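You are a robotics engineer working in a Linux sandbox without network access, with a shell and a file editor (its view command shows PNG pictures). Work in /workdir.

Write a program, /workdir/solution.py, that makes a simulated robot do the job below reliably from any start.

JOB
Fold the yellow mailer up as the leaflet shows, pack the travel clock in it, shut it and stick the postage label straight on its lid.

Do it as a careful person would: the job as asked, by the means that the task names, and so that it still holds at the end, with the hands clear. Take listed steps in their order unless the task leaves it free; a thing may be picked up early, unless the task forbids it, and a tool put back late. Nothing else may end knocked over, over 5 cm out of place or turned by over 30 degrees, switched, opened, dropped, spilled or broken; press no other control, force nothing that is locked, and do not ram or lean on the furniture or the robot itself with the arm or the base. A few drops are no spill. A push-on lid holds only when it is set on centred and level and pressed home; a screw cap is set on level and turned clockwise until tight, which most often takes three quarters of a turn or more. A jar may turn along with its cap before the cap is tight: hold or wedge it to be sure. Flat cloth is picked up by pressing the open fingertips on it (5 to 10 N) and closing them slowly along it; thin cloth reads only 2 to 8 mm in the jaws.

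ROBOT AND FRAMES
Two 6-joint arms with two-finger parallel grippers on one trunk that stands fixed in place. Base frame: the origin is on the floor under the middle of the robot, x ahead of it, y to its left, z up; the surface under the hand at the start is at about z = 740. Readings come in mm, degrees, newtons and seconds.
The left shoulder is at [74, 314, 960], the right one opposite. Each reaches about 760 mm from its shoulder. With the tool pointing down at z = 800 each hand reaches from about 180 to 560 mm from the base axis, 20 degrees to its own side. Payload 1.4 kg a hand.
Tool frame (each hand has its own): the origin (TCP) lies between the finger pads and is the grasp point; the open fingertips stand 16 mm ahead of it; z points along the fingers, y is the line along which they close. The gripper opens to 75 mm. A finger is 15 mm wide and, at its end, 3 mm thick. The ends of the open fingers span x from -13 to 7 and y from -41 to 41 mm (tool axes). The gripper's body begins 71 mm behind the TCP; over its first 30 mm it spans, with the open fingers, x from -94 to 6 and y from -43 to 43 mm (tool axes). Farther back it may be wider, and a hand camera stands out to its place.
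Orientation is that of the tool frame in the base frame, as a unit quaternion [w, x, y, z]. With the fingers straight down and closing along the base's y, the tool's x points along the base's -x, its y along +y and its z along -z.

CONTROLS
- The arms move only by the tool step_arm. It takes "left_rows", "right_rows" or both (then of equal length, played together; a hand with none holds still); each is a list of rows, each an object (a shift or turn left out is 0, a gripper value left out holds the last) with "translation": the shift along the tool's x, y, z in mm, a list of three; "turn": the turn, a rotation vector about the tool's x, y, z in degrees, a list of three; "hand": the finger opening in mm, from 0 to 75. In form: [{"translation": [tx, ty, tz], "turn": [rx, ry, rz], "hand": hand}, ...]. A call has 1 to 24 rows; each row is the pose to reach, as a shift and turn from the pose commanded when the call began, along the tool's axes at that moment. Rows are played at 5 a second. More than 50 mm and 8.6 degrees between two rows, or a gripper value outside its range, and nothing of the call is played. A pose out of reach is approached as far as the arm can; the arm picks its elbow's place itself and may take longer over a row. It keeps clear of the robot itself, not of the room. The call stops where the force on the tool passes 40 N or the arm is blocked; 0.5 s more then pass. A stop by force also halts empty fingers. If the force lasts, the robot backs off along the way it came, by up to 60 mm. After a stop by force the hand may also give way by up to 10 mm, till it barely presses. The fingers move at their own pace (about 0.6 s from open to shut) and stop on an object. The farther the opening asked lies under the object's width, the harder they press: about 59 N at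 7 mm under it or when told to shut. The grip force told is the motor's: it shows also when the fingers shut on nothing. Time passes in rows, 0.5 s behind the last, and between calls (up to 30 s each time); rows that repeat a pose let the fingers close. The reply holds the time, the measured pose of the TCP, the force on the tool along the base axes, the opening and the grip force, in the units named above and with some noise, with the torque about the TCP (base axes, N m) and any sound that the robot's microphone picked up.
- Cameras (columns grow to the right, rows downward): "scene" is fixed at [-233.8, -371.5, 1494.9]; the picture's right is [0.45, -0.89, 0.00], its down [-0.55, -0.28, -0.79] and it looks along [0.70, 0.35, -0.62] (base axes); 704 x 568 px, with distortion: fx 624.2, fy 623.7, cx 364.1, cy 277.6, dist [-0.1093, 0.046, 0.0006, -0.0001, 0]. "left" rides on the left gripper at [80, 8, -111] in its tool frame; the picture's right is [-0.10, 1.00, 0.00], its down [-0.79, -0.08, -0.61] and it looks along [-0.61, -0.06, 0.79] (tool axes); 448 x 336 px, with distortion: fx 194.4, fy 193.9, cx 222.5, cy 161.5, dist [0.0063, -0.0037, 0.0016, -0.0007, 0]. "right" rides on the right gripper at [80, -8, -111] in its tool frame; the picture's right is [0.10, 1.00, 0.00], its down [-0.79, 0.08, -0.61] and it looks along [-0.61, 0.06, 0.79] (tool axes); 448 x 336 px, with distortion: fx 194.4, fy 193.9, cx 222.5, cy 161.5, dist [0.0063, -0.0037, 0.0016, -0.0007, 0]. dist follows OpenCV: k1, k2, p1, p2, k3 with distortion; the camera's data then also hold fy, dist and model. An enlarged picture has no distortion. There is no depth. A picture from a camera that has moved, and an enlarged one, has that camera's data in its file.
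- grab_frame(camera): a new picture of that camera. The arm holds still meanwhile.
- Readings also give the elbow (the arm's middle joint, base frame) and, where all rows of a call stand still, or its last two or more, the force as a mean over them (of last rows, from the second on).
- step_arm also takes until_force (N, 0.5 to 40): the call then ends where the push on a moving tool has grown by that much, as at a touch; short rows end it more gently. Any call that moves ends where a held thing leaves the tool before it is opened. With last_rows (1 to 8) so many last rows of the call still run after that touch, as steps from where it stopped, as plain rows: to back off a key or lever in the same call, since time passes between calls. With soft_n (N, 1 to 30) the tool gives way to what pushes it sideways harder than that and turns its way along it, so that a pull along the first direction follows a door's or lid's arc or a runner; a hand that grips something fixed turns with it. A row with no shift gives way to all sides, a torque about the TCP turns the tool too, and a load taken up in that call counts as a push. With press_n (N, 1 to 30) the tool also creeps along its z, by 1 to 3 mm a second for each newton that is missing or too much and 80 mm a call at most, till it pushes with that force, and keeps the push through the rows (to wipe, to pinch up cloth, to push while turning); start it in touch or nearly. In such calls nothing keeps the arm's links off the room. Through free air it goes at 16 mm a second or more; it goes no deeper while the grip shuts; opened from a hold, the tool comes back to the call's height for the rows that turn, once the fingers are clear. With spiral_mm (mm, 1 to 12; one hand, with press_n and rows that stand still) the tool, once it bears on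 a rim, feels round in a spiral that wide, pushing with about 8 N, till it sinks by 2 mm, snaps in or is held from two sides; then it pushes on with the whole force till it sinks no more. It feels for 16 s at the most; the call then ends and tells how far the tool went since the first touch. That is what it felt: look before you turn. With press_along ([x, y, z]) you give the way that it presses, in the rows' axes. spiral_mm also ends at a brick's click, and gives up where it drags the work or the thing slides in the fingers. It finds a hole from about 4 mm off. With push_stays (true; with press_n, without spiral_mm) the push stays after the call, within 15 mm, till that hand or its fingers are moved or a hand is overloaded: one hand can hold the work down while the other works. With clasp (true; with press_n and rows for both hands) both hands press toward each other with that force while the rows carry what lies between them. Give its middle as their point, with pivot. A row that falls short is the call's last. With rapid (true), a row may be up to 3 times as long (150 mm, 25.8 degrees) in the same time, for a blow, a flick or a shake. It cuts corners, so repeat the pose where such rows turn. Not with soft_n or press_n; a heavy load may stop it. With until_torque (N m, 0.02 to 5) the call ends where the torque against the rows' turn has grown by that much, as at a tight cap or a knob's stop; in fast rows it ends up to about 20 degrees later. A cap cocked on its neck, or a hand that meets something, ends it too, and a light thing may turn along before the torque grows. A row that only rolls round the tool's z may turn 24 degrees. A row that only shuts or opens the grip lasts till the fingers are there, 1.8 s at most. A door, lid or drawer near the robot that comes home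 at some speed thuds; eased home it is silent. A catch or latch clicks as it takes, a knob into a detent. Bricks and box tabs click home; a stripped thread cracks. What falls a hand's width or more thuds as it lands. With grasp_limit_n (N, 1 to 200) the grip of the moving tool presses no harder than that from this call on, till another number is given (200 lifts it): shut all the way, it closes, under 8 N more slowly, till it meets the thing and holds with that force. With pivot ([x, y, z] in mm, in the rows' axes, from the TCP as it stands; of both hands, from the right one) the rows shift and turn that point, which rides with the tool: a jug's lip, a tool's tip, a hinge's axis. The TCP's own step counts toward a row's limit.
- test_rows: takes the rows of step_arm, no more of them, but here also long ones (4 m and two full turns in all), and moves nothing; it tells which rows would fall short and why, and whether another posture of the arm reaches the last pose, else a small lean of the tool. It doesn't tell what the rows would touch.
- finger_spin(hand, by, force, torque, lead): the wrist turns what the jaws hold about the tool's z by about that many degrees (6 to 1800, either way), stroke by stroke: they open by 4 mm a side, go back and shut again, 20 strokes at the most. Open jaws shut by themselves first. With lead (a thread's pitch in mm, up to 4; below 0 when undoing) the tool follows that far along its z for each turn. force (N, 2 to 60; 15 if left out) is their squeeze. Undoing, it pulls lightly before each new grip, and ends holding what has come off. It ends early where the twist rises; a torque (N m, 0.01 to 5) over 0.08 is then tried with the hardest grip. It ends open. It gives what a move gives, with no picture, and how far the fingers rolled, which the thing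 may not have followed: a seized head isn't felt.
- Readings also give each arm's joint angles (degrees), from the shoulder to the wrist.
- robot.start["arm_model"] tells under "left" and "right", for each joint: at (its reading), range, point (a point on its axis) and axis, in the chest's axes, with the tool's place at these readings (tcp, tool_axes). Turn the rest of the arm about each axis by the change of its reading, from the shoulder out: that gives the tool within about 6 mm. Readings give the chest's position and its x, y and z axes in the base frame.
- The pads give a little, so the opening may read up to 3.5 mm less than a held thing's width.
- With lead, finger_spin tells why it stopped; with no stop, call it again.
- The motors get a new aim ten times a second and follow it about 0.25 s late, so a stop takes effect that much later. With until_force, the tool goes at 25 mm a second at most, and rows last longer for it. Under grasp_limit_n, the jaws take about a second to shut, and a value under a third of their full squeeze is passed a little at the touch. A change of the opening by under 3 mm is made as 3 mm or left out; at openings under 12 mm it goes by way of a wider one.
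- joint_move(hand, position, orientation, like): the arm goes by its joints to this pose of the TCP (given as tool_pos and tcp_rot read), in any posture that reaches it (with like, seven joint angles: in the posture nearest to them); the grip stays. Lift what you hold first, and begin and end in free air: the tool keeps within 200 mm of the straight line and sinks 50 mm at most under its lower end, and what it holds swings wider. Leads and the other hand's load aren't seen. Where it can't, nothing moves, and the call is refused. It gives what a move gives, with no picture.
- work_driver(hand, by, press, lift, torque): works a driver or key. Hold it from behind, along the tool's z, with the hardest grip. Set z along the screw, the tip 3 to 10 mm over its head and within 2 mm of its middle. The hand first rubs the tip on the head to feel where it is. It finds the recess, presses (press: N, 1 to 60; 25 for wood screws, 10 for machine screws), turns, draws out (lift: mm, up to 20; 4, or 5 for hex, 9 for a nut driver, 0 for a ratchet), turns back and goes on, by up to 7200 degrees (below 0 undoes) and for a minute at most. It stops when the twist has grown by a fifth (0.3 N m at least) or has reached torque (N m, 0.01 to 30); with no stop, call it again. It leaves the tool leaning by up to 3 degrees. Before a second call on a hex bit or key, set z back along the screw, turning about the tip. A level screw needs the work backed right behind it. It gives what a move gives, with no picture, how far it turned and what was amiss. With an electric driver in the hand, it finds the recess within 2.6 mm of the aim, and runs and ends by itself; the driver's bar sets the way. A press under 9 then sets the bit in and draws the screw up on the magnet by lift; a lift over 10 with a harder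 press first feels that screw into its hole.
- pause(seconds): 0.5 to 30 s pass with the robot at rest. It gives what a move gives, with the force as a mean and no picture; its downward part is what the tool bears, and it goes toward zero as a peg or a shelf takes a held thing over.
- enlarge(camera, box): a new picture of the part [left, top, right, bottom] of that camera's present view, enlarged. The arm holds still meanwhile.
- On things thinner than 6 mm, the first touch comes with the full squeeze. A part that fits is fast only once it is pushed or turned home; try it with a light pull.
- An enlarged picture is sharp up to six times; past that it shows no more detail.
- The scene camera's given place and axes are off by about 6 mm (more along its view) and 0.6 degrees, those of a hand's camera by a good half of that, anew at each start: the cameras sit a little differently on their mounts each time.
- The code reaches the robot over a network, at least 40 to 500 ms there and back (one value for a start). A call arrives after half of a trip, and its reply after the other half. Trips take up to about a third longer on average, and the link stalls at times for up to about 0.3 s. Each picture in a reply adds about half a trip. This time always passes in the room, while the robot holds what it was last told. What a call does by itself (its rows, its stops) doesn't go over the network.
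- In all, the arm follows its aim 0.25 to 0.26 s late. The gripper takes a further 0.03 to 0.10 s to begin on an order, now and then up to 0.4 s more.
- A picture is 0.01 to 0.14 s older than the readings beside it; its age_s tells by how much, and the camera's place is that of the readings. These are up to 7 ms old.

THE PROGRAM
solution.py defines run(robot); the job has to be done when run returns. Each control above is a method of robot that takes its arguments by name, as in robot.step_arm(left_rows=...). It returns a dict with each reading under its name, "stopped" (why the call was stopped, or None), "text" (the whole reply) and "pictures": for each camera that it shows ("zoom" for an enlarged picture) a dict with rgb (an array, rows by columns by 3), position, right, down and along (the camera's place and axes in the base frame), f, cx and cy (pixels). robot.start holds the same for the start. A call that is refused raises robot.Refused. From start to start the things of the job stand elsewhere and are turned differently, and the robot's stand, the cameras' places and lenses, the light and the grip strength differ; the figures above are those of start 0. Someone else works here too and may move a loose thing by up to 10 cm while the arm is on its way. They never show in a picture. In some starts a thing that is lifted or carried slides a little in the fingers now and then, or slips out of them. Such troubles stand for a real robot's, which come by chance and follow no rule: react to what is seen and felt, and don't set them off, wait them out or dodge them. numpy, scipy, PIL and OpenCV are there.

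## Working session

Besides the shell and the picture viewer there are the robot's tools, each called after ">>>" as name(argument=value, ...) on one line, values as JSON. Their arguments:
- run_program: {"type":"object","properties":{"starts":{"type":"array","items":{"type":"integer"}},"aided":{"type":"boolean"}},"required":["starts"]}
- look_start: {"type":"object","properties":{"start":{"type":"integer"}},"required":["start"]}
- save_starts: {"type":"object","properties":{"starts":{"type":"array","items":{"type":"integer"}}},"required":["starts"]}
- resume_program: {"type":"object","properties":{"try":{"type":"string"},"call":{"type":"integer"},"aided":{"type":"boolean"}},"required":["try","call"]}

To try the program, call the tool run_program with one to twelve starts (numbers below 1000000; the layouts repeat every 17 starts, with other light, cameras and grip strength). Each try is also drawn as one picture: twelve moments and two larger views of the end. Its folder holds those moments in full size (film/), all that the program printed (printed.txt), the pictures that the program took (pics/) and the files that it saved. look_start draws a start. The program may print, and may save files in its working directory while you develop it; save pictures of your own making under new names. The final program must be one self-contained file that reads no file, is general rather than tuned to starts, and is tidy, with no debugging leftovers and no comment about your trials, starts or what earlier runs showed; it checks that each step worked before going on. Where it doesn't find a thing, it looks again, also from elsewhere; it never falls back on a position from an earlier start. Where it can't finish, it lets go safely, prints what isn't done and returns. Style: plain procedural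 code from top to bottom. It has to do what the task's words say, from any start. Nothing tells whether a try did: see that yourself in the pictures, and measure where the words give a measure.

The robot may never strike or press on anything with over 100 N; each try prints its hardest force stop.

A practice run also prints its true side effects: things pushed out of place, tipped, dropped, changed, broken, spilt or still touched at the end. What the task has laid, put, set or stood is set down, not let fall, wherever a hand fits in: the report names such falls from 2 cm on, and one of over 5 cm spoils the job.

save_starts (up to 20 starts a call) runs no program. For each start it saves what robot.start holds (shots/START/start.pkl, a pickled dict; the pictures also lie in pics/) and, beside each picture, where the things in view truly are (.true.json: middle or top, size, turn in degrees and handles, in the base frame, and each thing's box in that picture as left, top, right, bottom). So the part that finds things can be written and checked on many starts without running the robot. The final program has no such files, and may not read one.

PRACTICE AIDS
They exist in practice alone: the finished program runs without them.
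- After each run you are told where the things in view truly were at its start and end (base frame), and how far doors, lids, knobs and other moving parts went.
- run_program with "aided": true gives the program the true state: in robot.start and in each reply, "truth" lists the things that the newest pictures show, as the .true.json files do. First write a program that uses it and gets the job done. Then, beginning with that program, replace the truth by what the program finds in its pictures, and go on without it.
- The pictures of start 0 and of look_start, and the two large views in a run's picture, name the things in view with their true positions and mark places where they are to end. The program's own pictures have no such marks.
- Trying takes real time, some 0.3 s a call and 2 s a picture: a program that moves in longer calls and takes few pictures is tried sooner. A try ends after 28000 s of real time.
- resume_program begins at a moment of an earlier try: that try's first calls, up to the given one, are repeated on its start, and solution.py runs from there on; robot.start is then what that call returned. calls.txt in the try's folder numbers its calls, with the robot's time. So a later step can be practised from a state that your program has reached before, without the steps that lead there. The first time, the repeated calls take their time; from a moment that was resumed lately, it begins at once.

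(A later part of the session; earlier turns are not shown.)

```bash
cd /workdir; grep -n "^7.17" runs/003_start4/printed.txt | cut -c400-700
cat > dev/util.py <<'EOF'
import numpy as np, json, cv2, glob, os
from PIL import Image
def load(path):
    d=json.load(open(path.replace('.png','.json')))
    d['rgb']=np.array(Image.open(path).convert('RGB'))
    return d
def project(p,X):
    R=np.array([p['right'],p['down'],p['along']],float)
    c=(np.asarray(X,float)-np.array(p['position']))@R.T
    x,y=c[...,0]/c[...,2],c[...,1]/c[...,2]
    if p.get('dist') is not None:
        k1,k2,p1,p2,k3=p['dist']; r2=x*x+y*y; g=1+k1*r2+k2*r2*r2+k3*r2**3
        x,y=x*g+2*p1*x*y+p2*(r2+2*x*x),y*g+p1*(r2+2*y*y)+2*p2*x*y
    return np.stack([p['f']*x+p['cx'],p.get('fy',p['f'])*y+p['cy']],-1)
def save(a,name): Image.fromarray(np.ascontiguousarray(a)).save('/workdir/pics/'+name+'.png')
EOF
cat > dev/rect.py <<'EOF'
from util import *
yaw=np.radians(-120); c=np.array([437,10]); U=np.array([np.cos(yaw),np.sin(yaw)]); V=np.array([-U[1],U[0]])
S=4
us=np.arange(-210,210,1/S); vs=np.arange(260,-120,-1/S)
uu,vv=np.meshgrid(us,vs)
X=np.dstack([c[0]+uu*U[0]+vv*V[0],c[1]+uu*U[1]+vv*V[1],np.full_like(uu,743)])
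out=np.zeros(uu.shape+(3,),np.uint8)
for i in range(1,6):
    p=load('/workdir/runs/003_start4/pics/%03d_zoom.png'%i)
    m=project(p,X).astype(np.float32)
    im=cv2.remap(p['rgb'],m[...,0],m[...,1],cv2.INTER_CUBIC)
    ok=(m[...,0]>2)&(m[...,1]>2)&(m[...,0]<p['rgb'].shape[1]-3)&(m[...,1]<p['rgb'].shape[0]-3)
    out[ok]=im[ok]
np.save('/workdir/dev/rect.npy',out)
for u in range(-200,201,50):
    cv2.putText(out,str(u),(int((u+210)*S),20),0,0.6,(0,0,255),1); cv2.line(out,(int((u+210)*S),0),(int((u+210)*S),40),(0,0,255))
for v in range(-100,251,50):
    cv2.putText(out,str(v),(0,int((260-v)*S)),0,0.6,(0,0,255),1); cv2.line(out,(0,int((260-v)*S)),(40,int((260-v)*S)),(0,0,255))
save(out,'rect')
EOF
cd dev; python3 rect.py
cd ..; python3 - <<'EOF'
import json,numpy as np,collections
D=collections.defaultdict(list)
for s in range(17):
  T={}
  for f in ['scene','left','right']:
    for t in json.load(open('shots/%d/pics/000_%s.true.json'%(s,f)))['things']: T[t['name']]=t
  m=T['yellow mailer']; y=np.radians(m['yaw']); R=np.array([[np.cos(y),np.sin(y),0],[-np.sin(y),np.cos(y),0],[0,0,1]])
  for n,t in T.items():
    if 'pivot' in t and 'mailer' in n: D[n].append(np.r_[R@(np.array(t['pivot'])-m['centre']),R@(np.array(t['centre'])-m['centre']),R@t['axis']])
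for n in sorted(D): print(n,len(D[n]),np.round(np.mean(D[n],0),1))
EOF
```

```text
chest position', 'chest axes', 'truth', 'pictures']) dict_keys([])
yellow mailer back wall 10 [ 0.1 51.6  0.  -0.  75.8  0.   1.   0.   0. ]
yellow mailer front wall 13 [  0.1 -51.6   0.    0.2 -75.2   0.   -1.   -0.    0. ]
yellow mailer left back ear 8 [ -85.    76.     0.  -107.    73.8    0.     0.     1.     0. ]
yellow mailer left front ear 15 [ -84.8  -76.4    0.  -106.8  -74.5    0.    -0.     1.     0. ]
yellow mailer left inner wall 15 [-143.    -0.2    0.  -166.3   -0.2    0.    -0.     1.     0. ]
yellow mailer left lid wing 4 [-76.4 147.7   0.  -93.8 150.7   0.    0.    1.    0. ]
yellow mailer left outer wall 16 [-8.820e+01 -1.000e-01  0.000e+00 -1.128e+02 -1.000e-01  0.000e+00
 -0.000e+00  1.000e+00  0.000e+00]
yellow mailer left wall top 14 [-136.2   -0.2    0.  -139.9   -0.2    0.    -0.     1.     0. ]
yellow mailer lid 5 [ 0.000e+00  9.980e+01  0.000e+00  1.000e-01  1.498e+02  0.000e+00
  1.000e+00 -0.000e+00  0.000e+00]
yellow mailer right back ear 9 [ 84.7  76.5   0.  106.9  74.3   0.    0.   -1.    0. ]
yellow mailer right front ear 14 [ 84.9 -76.3   0.  107.2 -74.1   0.    0.   -1.    0. ]
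yellow mailer right inner wall 11 [143.2   0.    0.  166.4   0.    0.    0.   -1.    0. ]
yellow mailer right lid wing 7 [ 76.7 148.1   0.   93.5 150.8   0.    0.   -1.    0. ]
yellow mailer right outer wall 11 [ 8.830e+01  2.000e-01  0.000e+00  1.125e+02  1.000e-01  0.000e+00
  0.000e+00 -1.000e+00  0.000e+00]
yellow mailer right wall top 10 [ 1.363e+02  3.000e-01  0.000e+00  1.399e+02  1.000e-01  0.000e+00
  0.000e+00 -1.000e+00  0.000e+00]
yellow mailer tuck flap 1 [  0.8 199.    0.    1.  220.1   0.    1.   -0.    0. ]
```

View /workdir/pics/rect.png

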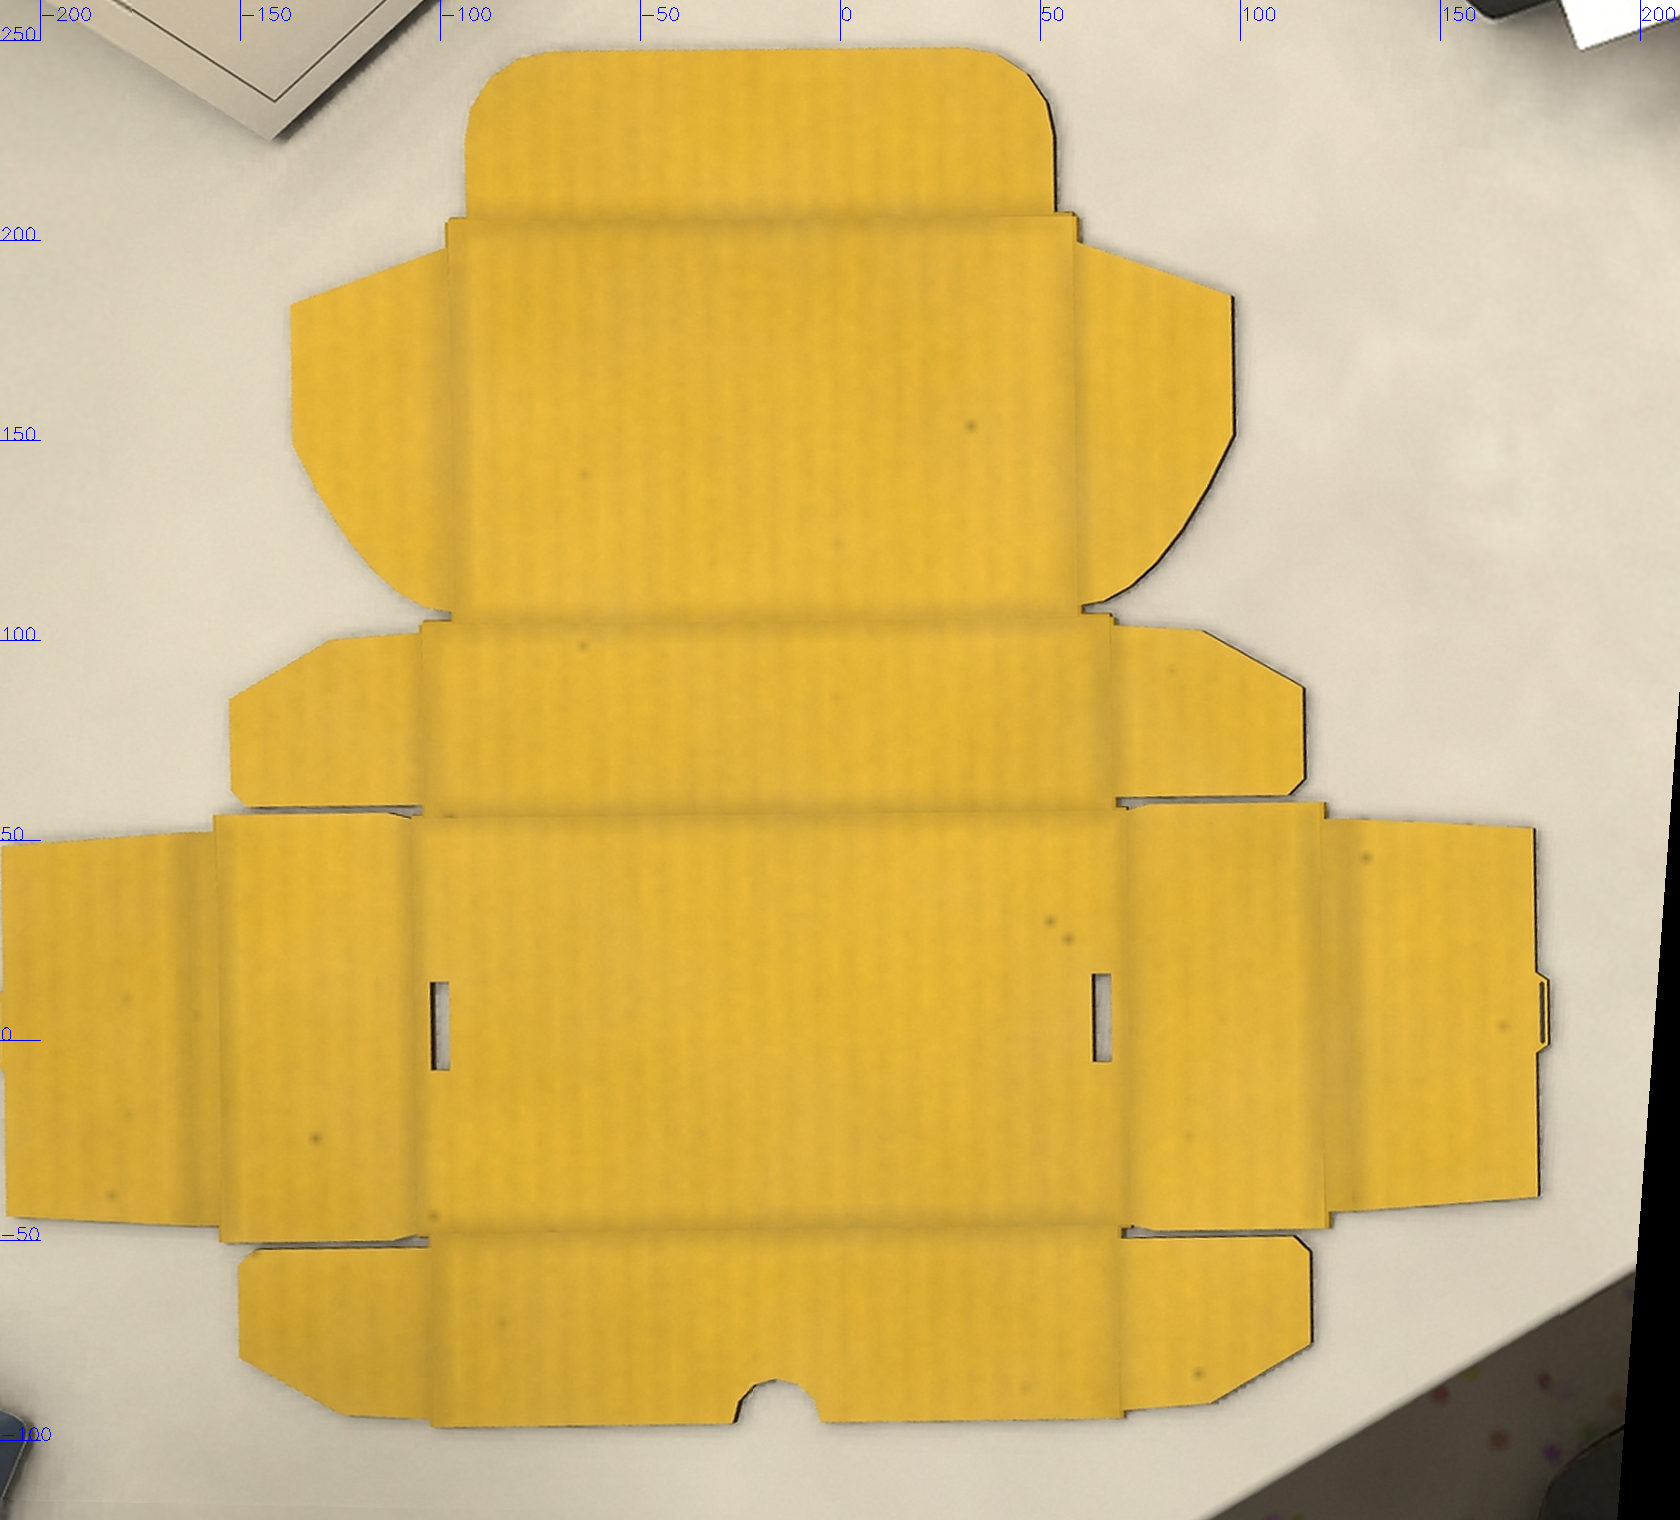

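View /workdir/runs/003_start4/pics/006_zoom.png

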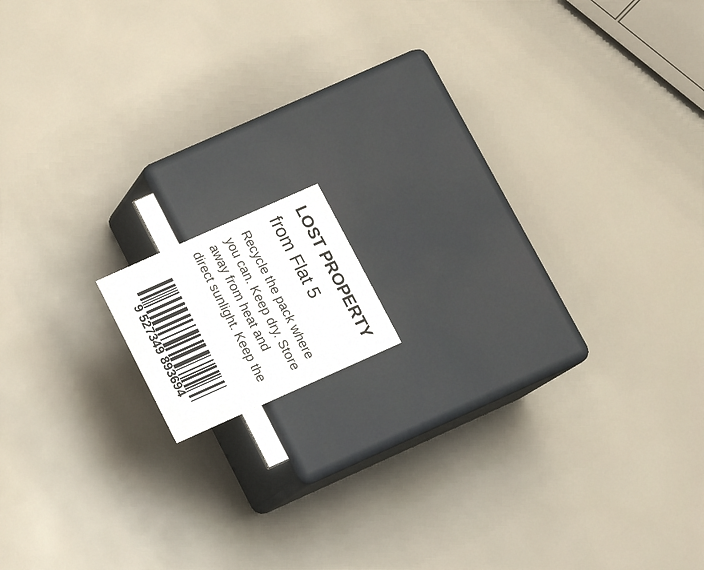

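```bash
cd /workdir; cat > dev/base.py <<'EOF'
import numpy as np
import cv2
from scipy.spatial.transform import Rotation

SIDES = ('left', 'right')
S = {}


def unit(v):
    v = np.asarray(v, float)
    return v / np.linalg.norm(v)


def rot(axis, degrees):
    return Rotation.from_rotvec(unit(axis) * np.radians(degrees)).as_matrix()


def rotvec(R):
    return Rotation.from_matrix(R).as_rotvec()


def pose(p, R=None):
    T = np.eye(4)
    T[:3, 3] = p
    if R is not None:
        T[:3, :3] = R
    return T


def inv(T):
    return pose(-T[:3, :3].T @ T[:3, 3], T[:3, :3].T)


def apply(T, X):
    return np.asarray(X, float) @ T[:3, :3].T + T[:3, 3]


def twist(d):
    return pose(d[:3], cv2.Rodrigues(np.asarray(d[3:6], float))[0])


def axes(z, x=None, y=None):
    z = unit(z)
    if x is None:
        x = np.cross(y, z)
    x = unit(np.asarray(x, float) - z * np.dot(x, z))
    return np.stack([x, np.cross(z, x), z], 1)


def read_pose(side):
    w, x, y, z = S['reply'][side + '_tcp_rot']
    return pose(S['reply'][side + '_tool_pos'], Rotation.from_quat([x, y, z, w]).as_matrix())


def between(A, B, t):
    return pose(A[:3, 3] + t * (B[:3, 3] - A[:3, 3]),
                A[:3, :3] @ Rotation.from_rotvec(t * rotvec(A[:3, :3].T @ B[:3, :3])).as_matrix())


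def begin(robot):
    S['robot'] = robot
    S['reply'] = robot.start
    S['cmd'] = {s: read_pose(s) for s in SIDES}
    S['hand'] = {s: robot.start[s + '_opening'] for s in SIDES}


def play(paths, **kw):
    """paths: side -> list of (pose, opening)."""
    n = max(len(p) for p in paths.values())
    paths = {s: p + [p[-1]] * (n - len(p)) for s, p in paths.items()}
    for i in range(0, n, 24):
        args = {}
        for s, path in paths.items():
            rows = []
            for T, h in path[i:i + 24]:
                D = inv(S['cmd'][s]) @ T
                rows.append({'translation': D[:3, 3].tolist(), 'turn': np.degrees(rotvec(D[:3, :3])).tolist()})
                if h is not None:
                    rows[-1]['hand'] = float(h)
                    S['hand'][s] = h
            args[s + '_rows'] = rows
            S['cmd'][s] = path[i:i + 24][-1][0]
        S['reply'] = S['robot'].step_arm(**args, **kw)
        if S['reply']['stopped']:
            print('STOPPED', S['reply']['stopped'])
            for s in paths:
                S['cmd'][s] = read_pose(s)
            return False
    return True


def go(left=None, right=None, lh=None, rh=None, mm=35, deg=8, hold=0, **kw):
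    goals = {s: (T, h) for s, T, h in (('left', left, lh), ('right', right, rh)) if T is not None}
    n = 1
    for s, (T, h) in goals.items():
        D = inv(S['cmd'][s]) @ T
        n = max(n, int(np.ceil(max(np.linalg.norm(D[:3, 3]) / mm, np.degrees(np.linalg.norm(rotvec(D[:3, :3]))) / deg))))
    return play({s: [(between(S['cmd'][s], T, min(1, (i + 1) / n)), h) for i in range(n + hold)] for s, (T, h) in goals.items()}, **kw)
EOF
cat > dev/e1.py <<'EOF'
import pickle
LOG=[]
def snap(side, scene=True):
    r=S['reply']; T=read_pose(side)
    d={'side':side,'reply':{k:v for k,v in r.items() if k!='pictures'},'cmd':S['cmd'][side].copy(),'read':T}
    d['hand']=S['robot'].grab_frame(camera=side)['pictures'][side]
    if scene:
        p=S['robot'].start['pictures']['scene']
        c=project(p,apply(T,[-40,0,-60])); w=scene
        try: d['zoom']=S['robot'].enlarge(camera='scene',box=[int(c[0]-w),int(c[1]-w*.8),int(c[0]+w),int(c[1]+w*.8)])['pictures']['zoom']
        except Exception as e: print(e)
    D=inv(d['cmd'])@T
    print(side,np.round(T[:3,3]),'err',np.round(T[:3,3]-d['cmd'][:3,3],1),np.round(np.degrees(rotvec(D[:3,:3])),1),r[side+'_joint angles'],r[side+'_force'])
    LOG.append(d)
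def project(p,X):
    R=np.array([p['right'],p['down'],p['along']],float)
    c=(np.asarray(X,float)-np.array(p['position']))@R.T
    return np.array([p['f']*c[0]/c[2]+p['cx'],p['f']*c[1]/c[2]+p['cy']])
def run(robot):
    begin(robot)
    D=axes([0,0,-1],x=[-1,0,0])
    for s in SIDES: S['cmd'][s][:3,:3]=D
    cam=np.array(robot.start['pictures']['scene']['position'])
    go(left=pose([300,400,960],D))
    LOG.append({'zoom':robot.enlarge(camera='scene',box=[260,120,470,330])['pictures']['zoom']})
    for side,sg in (('left',1),('right',-1)):
        for p,z,yaw,h in [([440,50*sg,900],[0,0,-1],0,75),([440,50*sg,830],[0,0,-1],0,75),([440,50*sg,830],[0,0,-1],-45,0),([440,50*sg,830],[0,0,-1],-90,30),([440,50*sg,830],[0,0,-1],-135,75),
                      ([440,50*sg,830],[0,-.7*sg,-1],-90,75),([440,50*sg,830],[0,-2*sg,-1],-90,75),([440,50*sg,860],[0,-2*sg,-1],0,75),([440,50*sg,860],[0,-1*sg,-.1],0,75),([400,50*sg,830],[1,0,-1],0,75),([340,150*sg,830],[0,0,-1],-30,75),([440,100*sg,830],[0,0,-1],60,75),([440,50*sg,900],[0,0,-1],0,75)]:
            T=pose(p,axes(z,x=rot([0,0,1],yaw*sg)@[-1,0,0]))
            go(**{side:T,side[0]+'h':h},hold=1)
            snap(side,80)
        go(**{side:pose([300,400*sg,960],D)})
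    pickle.dump(LOG,open('log.pkl','wb'))
EOF
cat dev/base.py dev/e1.py > solution.py
```

```text
(no output)
```

>>> run_program(starts=[4], aided=true)

```text
start 4: the program ran to its end; ended at 110 s after 82 calls; force stops 0; side effects: none; picture: runs/004_start4/film.png
truly, at the start (base frame, mm): yellow mailer middle [437.0, 10.0, 741.0], turned -120.0 degrees; travel clock middle [442.0, 261.0, 752.0], turned 127.0 degrees; yellow mailer inside top [440.0, 8.0, 743.0], turned -120.0 degrees; postage label middle [559.0, -329.0, 815.0], turned -101.0 degrees; letter box door of flat 8 middle [342.0, -646.0, 1007.0], turned to 0.0 degrees (shut 0.0, open 88.0); letter flap of flat 8 middle [342.0, -646.0, 1040.0], turned to -0.0 degrees (shut 0.0, open 80.0); yellow mailer left front ear middle [426.0, 140.0, 741.0], turned to -0.0 degrees (shut 90.0, open 0.0); yellow mailer front wall middle [372.0, 48.0, 741.0], turned to 0.0 degrees (shut 90.0, open 0.0); yellow mailer left outer wall middle [493.0, 108.0, 741.0], turned to -0.0 degrees (shut 90.0, open 0.0); yellow mailer left wall top middle [506.0, 132.0, 741.0], turned to -0.0 degrees (shut 90.0, open 0.0); letter box door of flat 6 middle [342.0, -646.0, 1132.0], turned to 0.0 degrees (shut 0.0, open 88.0); yellow mailer left inner wall middle [519.0, 155.0, 741.0], turned to 0.0 degrees (shut 90.0, open 0.0); letter flap of flat 6 middle [342.0, -646.0, 1165.0], turned to -0.0 degrees (shut 0.0, open 80.0); yellow mailer right front ear middle [319.0, -46.0, 741.0], turned to -0.0 degrees (shut 90.0, open 0.0); yellow mailer left back ear middle [554.0, 66.0, 741.0], turned to 0.0 degrees (shut 90.0, open 0.0); letter box lock of flat 7 middle [512.0, -660.0, 990.0], turned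 to 0.0 degrees (shut 0.0, open 90.0)
truly, at the end (base frame, mm): yellow mailer middle [437.0, 10.0, 741.0], turned -120.0 degrees; travel clock middle [442.0, 261.0, 752.0], turned 127.0 degrees; yellow mailer inside top [440.0, 8.0, 743.0], turned -120.0 degrees; postage label middle [559.0, -329.0, 815.0], turned -101.0 degrees; letter box door of flat 8 middle [342.0, -646.0, 1007.0], turned to 0.0 degrees (shut 0.0, open 88.0); letter flap of flat 8 middle [342.0, -646.0, 1040.0], turned to -0.0 degrees (shut 0.0, open 80.0); letter box door of flat 6 middle [342.0, -646.0, 1132.0], turned to 0.0 degrees (shut 0.0, open 88.0); letter flap of flat 6 middle [342.0, -646.0, 1165.0], turned to -0.0 degrees (shut 0.0, open 80.0); letter box lock of flat 7 middle [512.0, -660.0, 990.0], turned to 0.0 degrees (shut 0.0, open 90.0); yellow mailer right inner wall middle [354.0, -134.0, 741.0], turned to 0.0 degrees (shut 90.0, open 0.0); label feeder middle [599.0, -336.0, 777.0], turned -101.0 degrees; yellow mailer left front ear middle [426.0, 140.0, 741.0], turned to -0.0 degrees (shut 90.0, open 0.0); yellow mailer right wall top middle [367.0, -111.0, 741.0], turned to 0.0 degrees (shut 90.0, open 0.0); letter box lock of flat 5 middle [512.0, -660.0, 1115.0], turned to 0.0 degrees (shut 0.0, open 90.0); yellow mailer right back ear middle [448.0, -119.0, 741.0], turned to 0.0 degrees (shut 90.0, open 0.0); yellow mailer right outer wall middle [381.0, -87.0, 741.0], turned to -0.0 degrees (shut 90.0, open 0.0)
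truly, parts that move: letter box door of flat 8 turns from 0 (shut) to 88 (open) degrees: 0 at the start, 0 to 0 on the way, 0 at the end; letter flap of flat 8 turns from 0 (shut) to 80 (open) degrees: -0 at the start, -0 to -0 on the way, -0 at the end; yellow mailer left front ear turns from 90 (shut) to 0 (open) degrees: -0 at the start, -0 to -0 on the way, -0 at the end; yellow mailer front wall turns from 90 (shut) to 0 (open) degrees: 0 at the start, 0 to 0 on the way, 0 at the end; yellow mailer left outer wall turns from 90 (shut) to 0 (open) degrees: -0 at the start, -0 to -0 on the way, -0 at the end; yellow mailer left wall top turns from 90 (shut) to 0 (open) degrees: -0 at the start, -0 to -0 on the way, -0 at the end; letter box door of flat 6 turns from 0 (shut) to 88 (open) degrees: 0 at the start, 0 to 0 on the way, 0 at the end; yellow mailer left inner wall turns from 90 (shut) to 0 (open) degrees: 0 at the start, 0 to 0 on the way, 0 at the end
28.] err [-1.4 -0.7 -2.1] [0.3 0.4 0.4] [26.9, 36.6, 0.0, 93.4, 33.0, 59.5, -58.9] [1.1, 0.5, 0.2]
left [440.  49. 832.] err [ 0.4 -1.3  1.9] [0.  0.1 0.4] [17.9, 35.1, 0.0, 110.1, 3.4, 31.8, -54.7] [0.4, 0.1, 1.2]
left [439.  49. 862.] err [-0.9 -1.3  1.5] [0.1 0.2 0.7] [13.7, 43.4, 0.0, 96.5, 15.3, 29.5, 27.5] [-1.9, -0.8, 0.0]
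left [441.  48. 863.] err [ 0.8 -2.4  3. ] [ 0.1 -0.   0.2] [11.6, 52.0, 0.0, 108.3, -44.1, 12.8, 64.1] [-1.5, 0.0, 1.3]
left [400.  50. 831.] err [-0.5  0.1  1.3] [ 0.8 -0.  -0.1] [44.4, 22.1, 0.0, 122.4, -0.7, 118.9, 34.5] [-0.5, 0.4, 0.7]
left [340. 149. 832.] err [-0.5 -1.4  1.5] [-0.1 -0.7 -0.1] [28.6, 26.7, 0.0, 106.3, 46.2, 89.9, -1.3] [-0.7, 0.0, 0.2]
left [440.  98. 832.] err [-0.5 -2.2  1.8] [0.5 0.1 0.8] [22.2, 41.5, 0.0, 82.1, 56.0, 89.8, 81.4] [0.1, 0.2, 0.4]
left [441.  49. 901.] err [ 1.1 -0.8  1.4] [ 0.5 -0.3 -0.1] [30.4, 57.2, 0.0, 37.7, 84.5, 89.7, 30.6] [-4.5, 2.9, -0.7]
right [440. -50. 895.] err [ 0.2 -0.3 -5. ] [ 0.2 -0.1  0.1] [30.5, 57.2, 0.0, 39.2, 83.6, 90.2, 30.6] [0.3, 0.8, -0.3]
right [441. -50. 826.] err [ 0.6 -0.3 -3.6] [0.2 0.  0.1] [30.5, 57.7, 0.0, 53.9, 68.5, 90.2, 30.6] [1.0, 0.0, -0.4]
right [442. -52. 823.] err [ 1.7 -2.3 -7.1] [0.7 0.5 0.6] [34.2, 60.2, 0.0, 50.1, 70.0, 90.8, -10.2] [0.0, 0.4, -0.4]
right [440. -54. 820.] err [  0.2  -4.1 -10.2] [-0.4  1.2  0.6] [37.5, 55.0, 0.0, 60.8, 65.3, 90.7, -51.8] [1.6, 1.0, 0.4]
right [441. -54. 821.] err [ 1.2 -3.6 -8.6] [-0.9  0.6  0.4] [38.7, 46.5, 0.0, 75.8, 58.5, 90.7, -95.9] [1.3, 1.0, 0.1]
right [441. -53. 820.] err [ 1.  -2.8 -9.8] [-0.3  1.3 -0.3] [26.7, 37.7, 0.0, 93.2, 32.7, 60.1, -59.3] [1.1, 0.3, -0.8]
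right [442. -52. 824.] err [ 2.2 -1.9 -5.6] [ 0.4  1.2 -0.5] [17.7, 35.9, 0.0, 109.9, 3.6, 32.8, -55.7] [0.2, 0.2, 0.4]
right [441. -51. 854.] err [ 1.1 -1.1 -6.4] [ 1.  -0.4 -0.4] [13.5, 44.0, 0.0, 96.7, 14.5, 30.6, 27.5] [-0.3, -0.5, 0.5]
right [443. -50. 855.] err [ 3.1 -0.1 -4.6] [ 1.2 -0.5 -0.5] [11.2, 52.1, 0.0, 107.4, -38.6, 13.6, 59.3] [0.3, -0.5, -0.8]
right [400. -53. 823.] err [ 0.5 -3.  -6.6] [ 0.4 -0.  -0.4] [44.4, 23.6, 0.0, 122.4, -1.3, 120.1, 34.4] [-0.3, -0.8, 0.1]
right [ 340. -153.  826.] err [ 0.  -2.6 -4.3] [1.  0.2 0.3] [28.5, 27.9, 0.0, 106.3, 46.0, 91.0, -1.2] [-0.6, -0.8, 0.2]
right [ 441. -102.  825.] err [ 0.7 -1.7 -5.2] [-0.1 -1.  -0.3] [22.1, 42.2, 0.0, 82.4, 55.3, 91.0, 81.8] [-0.3, 1.5, 0.4]
right [442. -51. 894.] err [ 2.5 -0.7 -6. ] [ 0.7 -0.6  0.6] [30.6, 57.8, 0.0, 38.2, 83.9, 90.9, 31.1] [0.1, 0.6, -0.1]
```

```bash
cd /workdir/dev; cat > m.py <<'EOF'
from util import *
import pickle
L=pickle.load(open('../runs/004_start4/log.pkl','rb'))[1:]
sel=[2,4,5,6,7,8,19,20,21]
ims=[(255*(L[i]['zoom']['rgb']/255)**0.6).astype(np.uint8)[:560] for i in sel]
ims=[cv2.resize(i,(528,420),interpolation=cv2.INTER_AREA) for i in ims]
save(np.vstack([np.hstack(ims[r*3:r*3+3]) for r in range(3)]),'m')
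EOF
python3 m.py
```

```text
(no output)
```

View /workdir/pics/m.png

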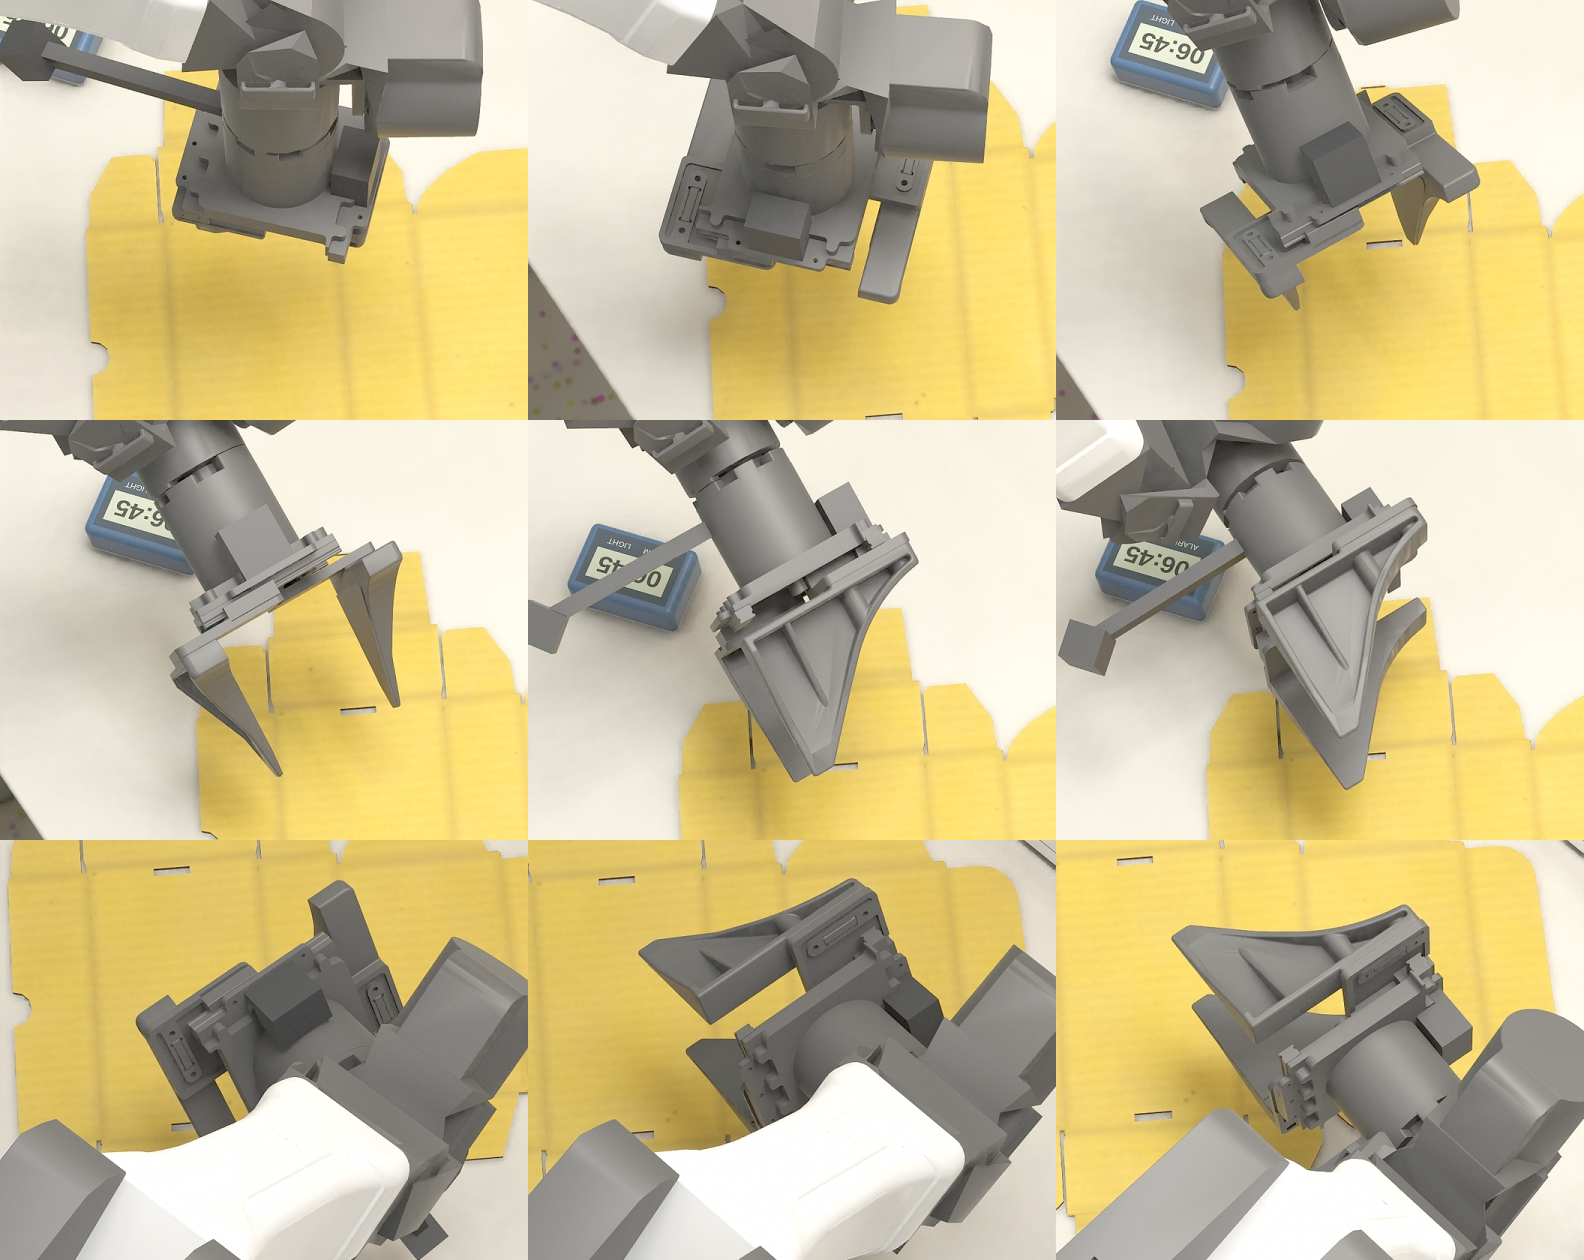

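```bash
cd /workdir/dev; sed -i 's/np.arange(-210,210/np.arange(-230,190/' rect.py; python3 rect.py; cat > m.py <<'EOF'
from util import *
a=np.load('rect.npy').astype(float)
m=((a[...,0]-a[...,2]>90)&(a[...,0]>150)).astype(np.uint8)
cs,_=cv2.findContours(m,cv2.RETR_LIST,cv2.CHAIN_APPROX_NONE)
cs=sorted(cs,key=cv2.contourArea)[::-1]
sl=[c[:,0].mean(0) for c in cs[1:3]]; sl=sorted(sl,key=lambda x:x[0]); c=(sl[0]+sl[1])/2; U=sl[1]-sl[0]; print(np.linalg.norm(U)/4); U/=np.linalg.norm(U); V=np.array([U[1],-U[0]])
for k in cs[:3]:
    p=cv2.approxPolyDP(k,1.6,True)[:,0]-c
    q=np.stack([p@U,p@V],1)/4
    print(' '.join('(%.1f,%.1f)'%tuple(x) for x in q))
EOF
python3 m.py
```

```text
165.48980873123
(191.0,45.8) (161.5,48.2) (139.0,48.9) (138.6,53.2) (95.1,53.2) (90.5,51.8) (86.8,52.8) (87.1,55.3) (129.8,55.3) (133.9,59.2) (133.9,81.5) (130.9,83.8) (109.1,96.3) (88.1,97.8) (86.9,98.3) (86.9,99.8) (85.6,101.1) (79.1,100.9) (78.6,101.4) (78.9,103.4) (84.4,104.4) (90.0,107.3) (97.5,113.7) (104.4,122.4) (110.5,132.3) (117.2,145.5) (117.1,180.0) (78.8,194.2) (78.8,200.4) (77.8,200.4) (77.6,201.4) (73.1,201.7) (73.1,221.0) (71.2,229.5) (66.0,236.8) (59.6,241.2) (50.6,243.0) (-51.6,243.3) (-60.9,241.1) (-66.7,237.2) (-72.1,229.5) (-73.6,222.3) (-73.4,202.8) (-74.4,201.8) (-77.6,201.8) (-78.9,200.3) (-79.0,194.6) (-115.9,181.5) (-117.9,180.3) (-117.8,145.8) (-111.2,132.7) (-104.9,122.7) (-98.5,114.6) (-89.8,107.2) (-84.1,104.4) (-78.8,103.6) (-78.6,101.3) (-85.6,101.2) (-87.2,98.2) (-109.2,96.7) (-133.6,82.8) (-134.4,81.8) (-134.1,59.5) (-130.4,55.7) (-86.9,55.4) (-86.5,53.2) (-89.0,52.5) (-89.5,51.7) (-95.0,53.3) (-138.5,53.3) (-138.8,49.6) (-139.3,49.1) (-152.8,48.7) (-191.3,46.2) (-191.8,45.7) (-191.7,10.2) (-194.5,8.0) (-194.5,6.2) (-194.5,7.2) (-193.5,8.0) (-192.8,7.0) (-192.7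,-6.8) (-193.5,-8.0) (-194.4,-6.8) (-194.7,-7.8) (-191.7,-10.3) (-191.7,-45.6) (-190.7,-46.3) (-151.9,-48.8) (-139.2,-48.9) (-138.5,-49.4) (-138.3,-53.2) (-97.3,-53.5) (-89.7,-51.8) (-86.5,-52.3) (-86.0,-52.8) (-86.0,-55.1) (-86.5,-55.6) (-128.8,-55.6) (-130.5,-56.3) (-133.8,-59.5) (-133.6,-82.3) (-108.0,-96.8) (-86.8,-98.1) (-85.8,-100.1) (-11.6,-100.2) (-10.6,-99.3) (-9.5,-94.8) (-4.9,-90.3) (-0.7,-89.1) (5.6,-90.5) (9.8,-94.5) (11.4,-100.0) (86.4,-99.9) (87.2,-97.9) (108.7,-96.5) (133.7,-82.0) (133.7,-59.0) (129.5,-55.2) (87.2,-55.4) (86.7,-54.9) (86.8,-52.7) (87.3,-52.2) (89.0,-52.5) (90.0,-51.7) (96.0,-53.3) (138.8,-53.1) (138.8,-49.3) (139.8,-48.8) (150.3,-48.7) (191.1,-45.7) (191.0,-9.9) (194.1,-8.0) (194.0,8.0) (191.0,10.3)
(80.8,11.4) (84.3,11.3) (85.3,10.6) (85.3,-10.7) (84.5,-11.2) (80.3,-10.9) (80.3,10.9)
(-85.0,11.2) (-80.7,11.1) (-80.2,10.6) (-80.2,-10.7) (-80.7,-11.1) (-84.7,-11.3) (-85.2,-10.8)
```

```bash
cd /workdir/dev; cat > vis0.py <<'EOF'
from base import *
from scipy.optimize import least_squares
from scipy.ndimage import map_coordinates
HALF=np.array([(0,-88.7),(5.4,-90.1),(9.6,-94.2),(11.1,-99.6),(86.3,-99.6),(86.4,-97.6),(108.2,-96.2),(133.1,-81.8),(133.1,-59),(129.3,-55.2),(86.4,-55.2),(86.4,-52.5),(89.6,-51.5),(95.3,-53),(137.9,-53),(137.9,-48.8),(150,-48.6),(190.4,-45.7),(190.4,-10.1),(193.3,-8),(193.3,8),(190.4,10.1),(190.4,45.7),(150,48.6),(137.9,48.8),(137.9,53),(95.3,53),(89.6,51.5),(86.4,52.5),(86.4,55.2),(129.3,55.2),(133.1,59),(133.1,81.8),(108.2,96.2),(86.4,97.6),(86.3,100.7),(78.2,100.7),(78.2,103),(83.8,103.9),(89.4,106.7),(97.5,113.6),(104.1,122),(110.3,131.9),(116.8,145),(116.8,179.4),(78.3,193.6),(78.3,200.5),(72.8,200.5),(72.8,220.6),(71.2,228.4),(66,235.9),(59.9,240),(50.8,241.9),(0,241.9)])
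OUT=np.vstack([HALF,HALF[-2:0:-1]*[-1,1]])
def cam_pose(p): return pose(p['position'],Rotation.from_matrix(np.array([p['right'],p['down'],p['along']],float).T).as_matrix())
def pix(p,c):
    x,y=c[...,0]/c[...,2],c[...,1]/c[...,2]
    if p.get('dist') is not None:
        k1,k2,p1,p2,k3=p['dist']; r2=x*x+y*y; g=1+k1*r2+k2*r2*r2+k3*r2**3
        x,y=x*g+2*p1*x*y+p2*(r2+2*x*x),y*g+p1*(r2+2*y*y)+2*p2*x*y
    return np.stack([p['f']*x+p['cx'],p.get('fy',p['f'])*y+p['cy']],-1)
def samples(step=5):
    P,N=[],[]
    for a,b in zip(OUT,np.roll(OUT,-1,0)):
        L=np.linalg.norm(b-a); d=(b-a)/L; n=int(L/step)
        if L<7: continue
        for t in (np.arange(n)+.5)/n:
            q=a+t*(b-a); nn=np.array([d[1],-d[0]])
            if cv2.pointPolygonTest(OUT.astype(np.float32),tuple(q+5*nn),False)<0:
                P.append([*q,3]); N.append([*nn,0])
    return np.array(P),np.array(N)
P,N=samples()
def fit(p,C,ranges=(25,15,8,4,3,3)):
    """C: mailer -> camera"""
    a=p['rgb'].astype(np.float32); Y=cv2.GaussianBlur((a[...,0]+a[...,1])/2-a[...,2],(0,0),.6); B=a.max(2)
    ref=np.percentile(Y[Y>0.4*B+15],60)
    H,W=Y.shape
    for rg in ranges:
        c=apply(C,P); q=pix(p,c); t=pix(p,apply(C,P+np.cross([0,0,1],N)))-q; n=np.stack([t[:,1],-t[:,0]],1); n/=np.linalg.norm(n,axis=1)[:,None]
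        n*=np.sign(((pix(p,apply(C,P+N))-q)*n).sum(1))[:,None]
        s=np.arange(-rg-3,rg+3.01,.5); g=q[:,None]+s[None,:,None]*n[:,None]
        y=map_coordinates(Y,[g[...,1],g[...,0]],order=1,mode='nearest'); b=map_coordinates(B,[g[...,1],g[...,0]],order=1,mode='nearest')
        d=(y[:,4:-8]-y[:,8:-4])*(b[:,12:]>0.6*b[:,:-12]); k=np.clip(d.argmax(1),1,d.shape[1]-2); i=np.arange(len(k))
        den=d[i,k-1]-2*d[i,k]+d[i,k+1]; off=s[k+6]+.5*np.clip(.5*(d[i,k-1]-d[i,k+1])/np.minimum(den,-1e-6),-1,1)
        e=q+off[:,None]*n
        ok=(d[i,k]>.3*ref)&(c[:,2]>20)&(e[:,0]>3)&(e[:,1]>3)&(e[:,0]<W-4)&(e[:,1]<H-4)
        if ok.sum()<15: return C,0,9
        f=lambda x:((pix(p,apply(twist(x*[1,1,1,.01,.01,.01])@C,P[ok]))-e[ok])*n[ok]).sum(1)
        r=least_squares(lambda x:np.r_[f(x),x*.02],np.zeros(6),loss='cauchy',f_scale=max(.4,rg/6))
        C=twist(r.x*[1,1,1,.01,.01,.01])@C
    return C,ok.sum(),np.median(np.abs(f(r.x)))
EOF
cat > m.py <<'EOF'
from vis0 import *
from util import save
import pickle
L=pickle.load(open('../runs/004_start4/log.pkl','rb'))
M=pose([437,10,740],rot([0,0,1],-120))
p=L[0]['zoom']; C,n,e=fit(p,inv(cam_pose(p))@M,(50,40,25,15,8,4,3)); D=inv(cam_pose(p))@M@inv(C); print(n,e,D[:3,3],np.degrees(rotvec(D[:3,:3])))
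ims=[]
for d in L[1:]:
    p=d['hand']; C,n,e=fit(p,inv(cam_pose(p))@M)
    X=inv(d['read'])@cam_pose(p); T=M@inv(C)@inv(X); D=inv(d['read'])@T
    print(d['side'],n,round(e,2),'tool',np.round(D[:3,3],1),np.round(np.degrees(rotvec(D[:3,:3])),1),'base',np.round(T[:3,3]-d['read'][:3,3],1),np.round(np.degrees(d['read'][:3,:3]@rotvec(D[:3,:3])),1))
    im=p['rgb'].copy()
    c=apply(C,P)
    for q in pix(p,c[c[:,2]>30]): 
        if abs(q).max()<2000: cv2.circle(im,(int(round(q[0])),int(round(q[1]))),1,(255,0,0),-1)
    ims.append(im)
sel=[0,1,2,3,5,9,14,15,22]
save(np.vstack([np.hstack([ims[i] for i in sel[r*3:r*3+3]]) for r in range(3)]),'m')
EOF
python3 m.py
```

```text
238 0.12352196414586142 [-7.13464571 13.79539908 -0.40385149] [-0.19405603  0.12414983  0.68710961]
left 171 0.15 tool [-0.1  5.2 -3.7] [-0.9  2.2  3.6] base [0.2 5.2 3.6] [ 0.9  2.1 -3.6]
left 137 0.13 tool [ 0.   6.6 -2.8] [-0.9  2.2  3.6] base [0.  6.7 2.7] [ 0.9  2.1 -3.6]
left 184 0.08 tool [ 4.4  7.1 -2.5] [0.9 2.4 3.5] base [1.9 8.1 2.4] [ 1.1  2.3 -3.5]
left 126 0.08 tool [ 8.4  3.1 -0.9] [2.4 1.4 3.4] base [3.1 8.4 0.9] [ 1.3  2.4 -3.4]
left 84 0.11 tool [ 7.7 -2.7 -0.2] [ 2.8 -0.3  3.6] base [3.5 7.3 0.2] [ 1.8  2.2 -3.6]
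left 145 0.07 tool [ 7.   0.3 -2.3] [2.4 1.1 2.5] base [ 0.3  7.1 -2.1] [ 1.1  0.5 -3.4]
left 135 0.07 tool [ 6.1  1.4 -2.5] [1.7 0.7 1.6] base [ 1.5  5.  -4.3] [ 0.7 -0.6 -2.2]
left 105 0.05 tool [-0.3  1.6 -3.4] [-0.5  1.3  1.5] base [0.4 3.7 0. ] [ 0.5 -0.7 -1.8]
left 60 0.1 tool [-3.8  2.8 -3.3] [-0.5  0.8  1. ] base [ 3.8  3.5 -2.4] [ 0.5 -0.9 -0.9]
left 161 0.18 tool [3.9 8.3 3.2] [-0.8  2.   5.3] base [-0.4  8.2 -5.2] [ 4.3  1.9 -3.2]
left 73 0.07 tool [ 3.5  5.  -5.5] [0.1 2.  3.6] base [-0.6  6.1  5.5] [ 0.9  1.7 -3.6]
left 71 0.06 tool [-0.2  2.  -2.3] [-2.  -0.   3.7] base [-1.7  1.2  2.2] [ 1.1  1.7 -3.7]
left 166 0.14 tool [-1.   6.8 -3.4] [-0.8  2.1  3.6] base [1.  6.8 3.4] [ 0.8  2.1 -3.6]
right 162 0.1 tool [-3.2 -6.7 -2.4] [-0.5  0.9 -1.6] base [ 3.2 -6.7  2.4] [0.5 0.9 1.6]
right 122 0.1 tool [-2.9 -6.2 -2.2] [-0.4  1.  -1.6] base [ 2.9 -6.1  2.2] [0.4 1.  1.6]
right 143 0.11 tool [-0.2 -6.8 -1.1] [-0.9  0.6 -1.5] base [ 4.9 -4.7  1.2] [0.2 1.1 1.4]
right 102 0.09 tool [ 2.2 -3.5 -0.5] [-1.3  0.  -1.5] base [ 3.4 -2.3  0.6] [0.  1.3 1.4]
right 118 0.08 tool [ 1.3  0.1 -0.4] [-1.  -0.8 -1.5] base [ 0.9 -1.   0.4] [-0.1  1.3  1.4]
right 124 0.07 tool [-0.  -1.9 -2.6] [-1.  -0.3 -1.3] base [ 1.9 -1.4  2.2] [0.3 0.1 1.7]
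right 110 0.07 tool [-1.5 -3.  -4. ] [-0.8 -0.5 -1.1] base [ 2.9 -2.8  3.3] [ 0.5 -0.6  1.2]
right 120 0.08 tool [-3.8 -2.4 -5.3] [-0.7  0.4 -1.2] base [ 3.7 -5.8  0.3] [ 0.7 -0.9  0.9]
right 56 0.05 tool [-4.2 -2.9 -4.7] [-0.4  0.4 -1.2] base [ 4.2 -5.  -2.2] [ 0.4 -1.1  0.5]
right 151 0.11 tool [-1.  -7.6  2. ] [ 0.1  1.  -2.7] base [ 2.1 -7.6 -0.6] [-2.   1.   1.8]
right 68 0.08 tool [-1.6 -3.6 -2.6] [-0.8  0.5 -1.6] base [ 3.2 -2.3  2.7] [0.5 0.8 1.6]
right 82 0.09 tool [-4.2 -4.  -2.9] [ 0.7  0.9 -1.8] base [-1.4 -5.6  2.9] [0.5 1.1 1.8]
right 161 0.13 tool [-3.4 -7.4 -1.8] [-0.5  0.9 -1.5] base [ 3.3 -7.5  1.9] [0.4 0.9 1.5]
```

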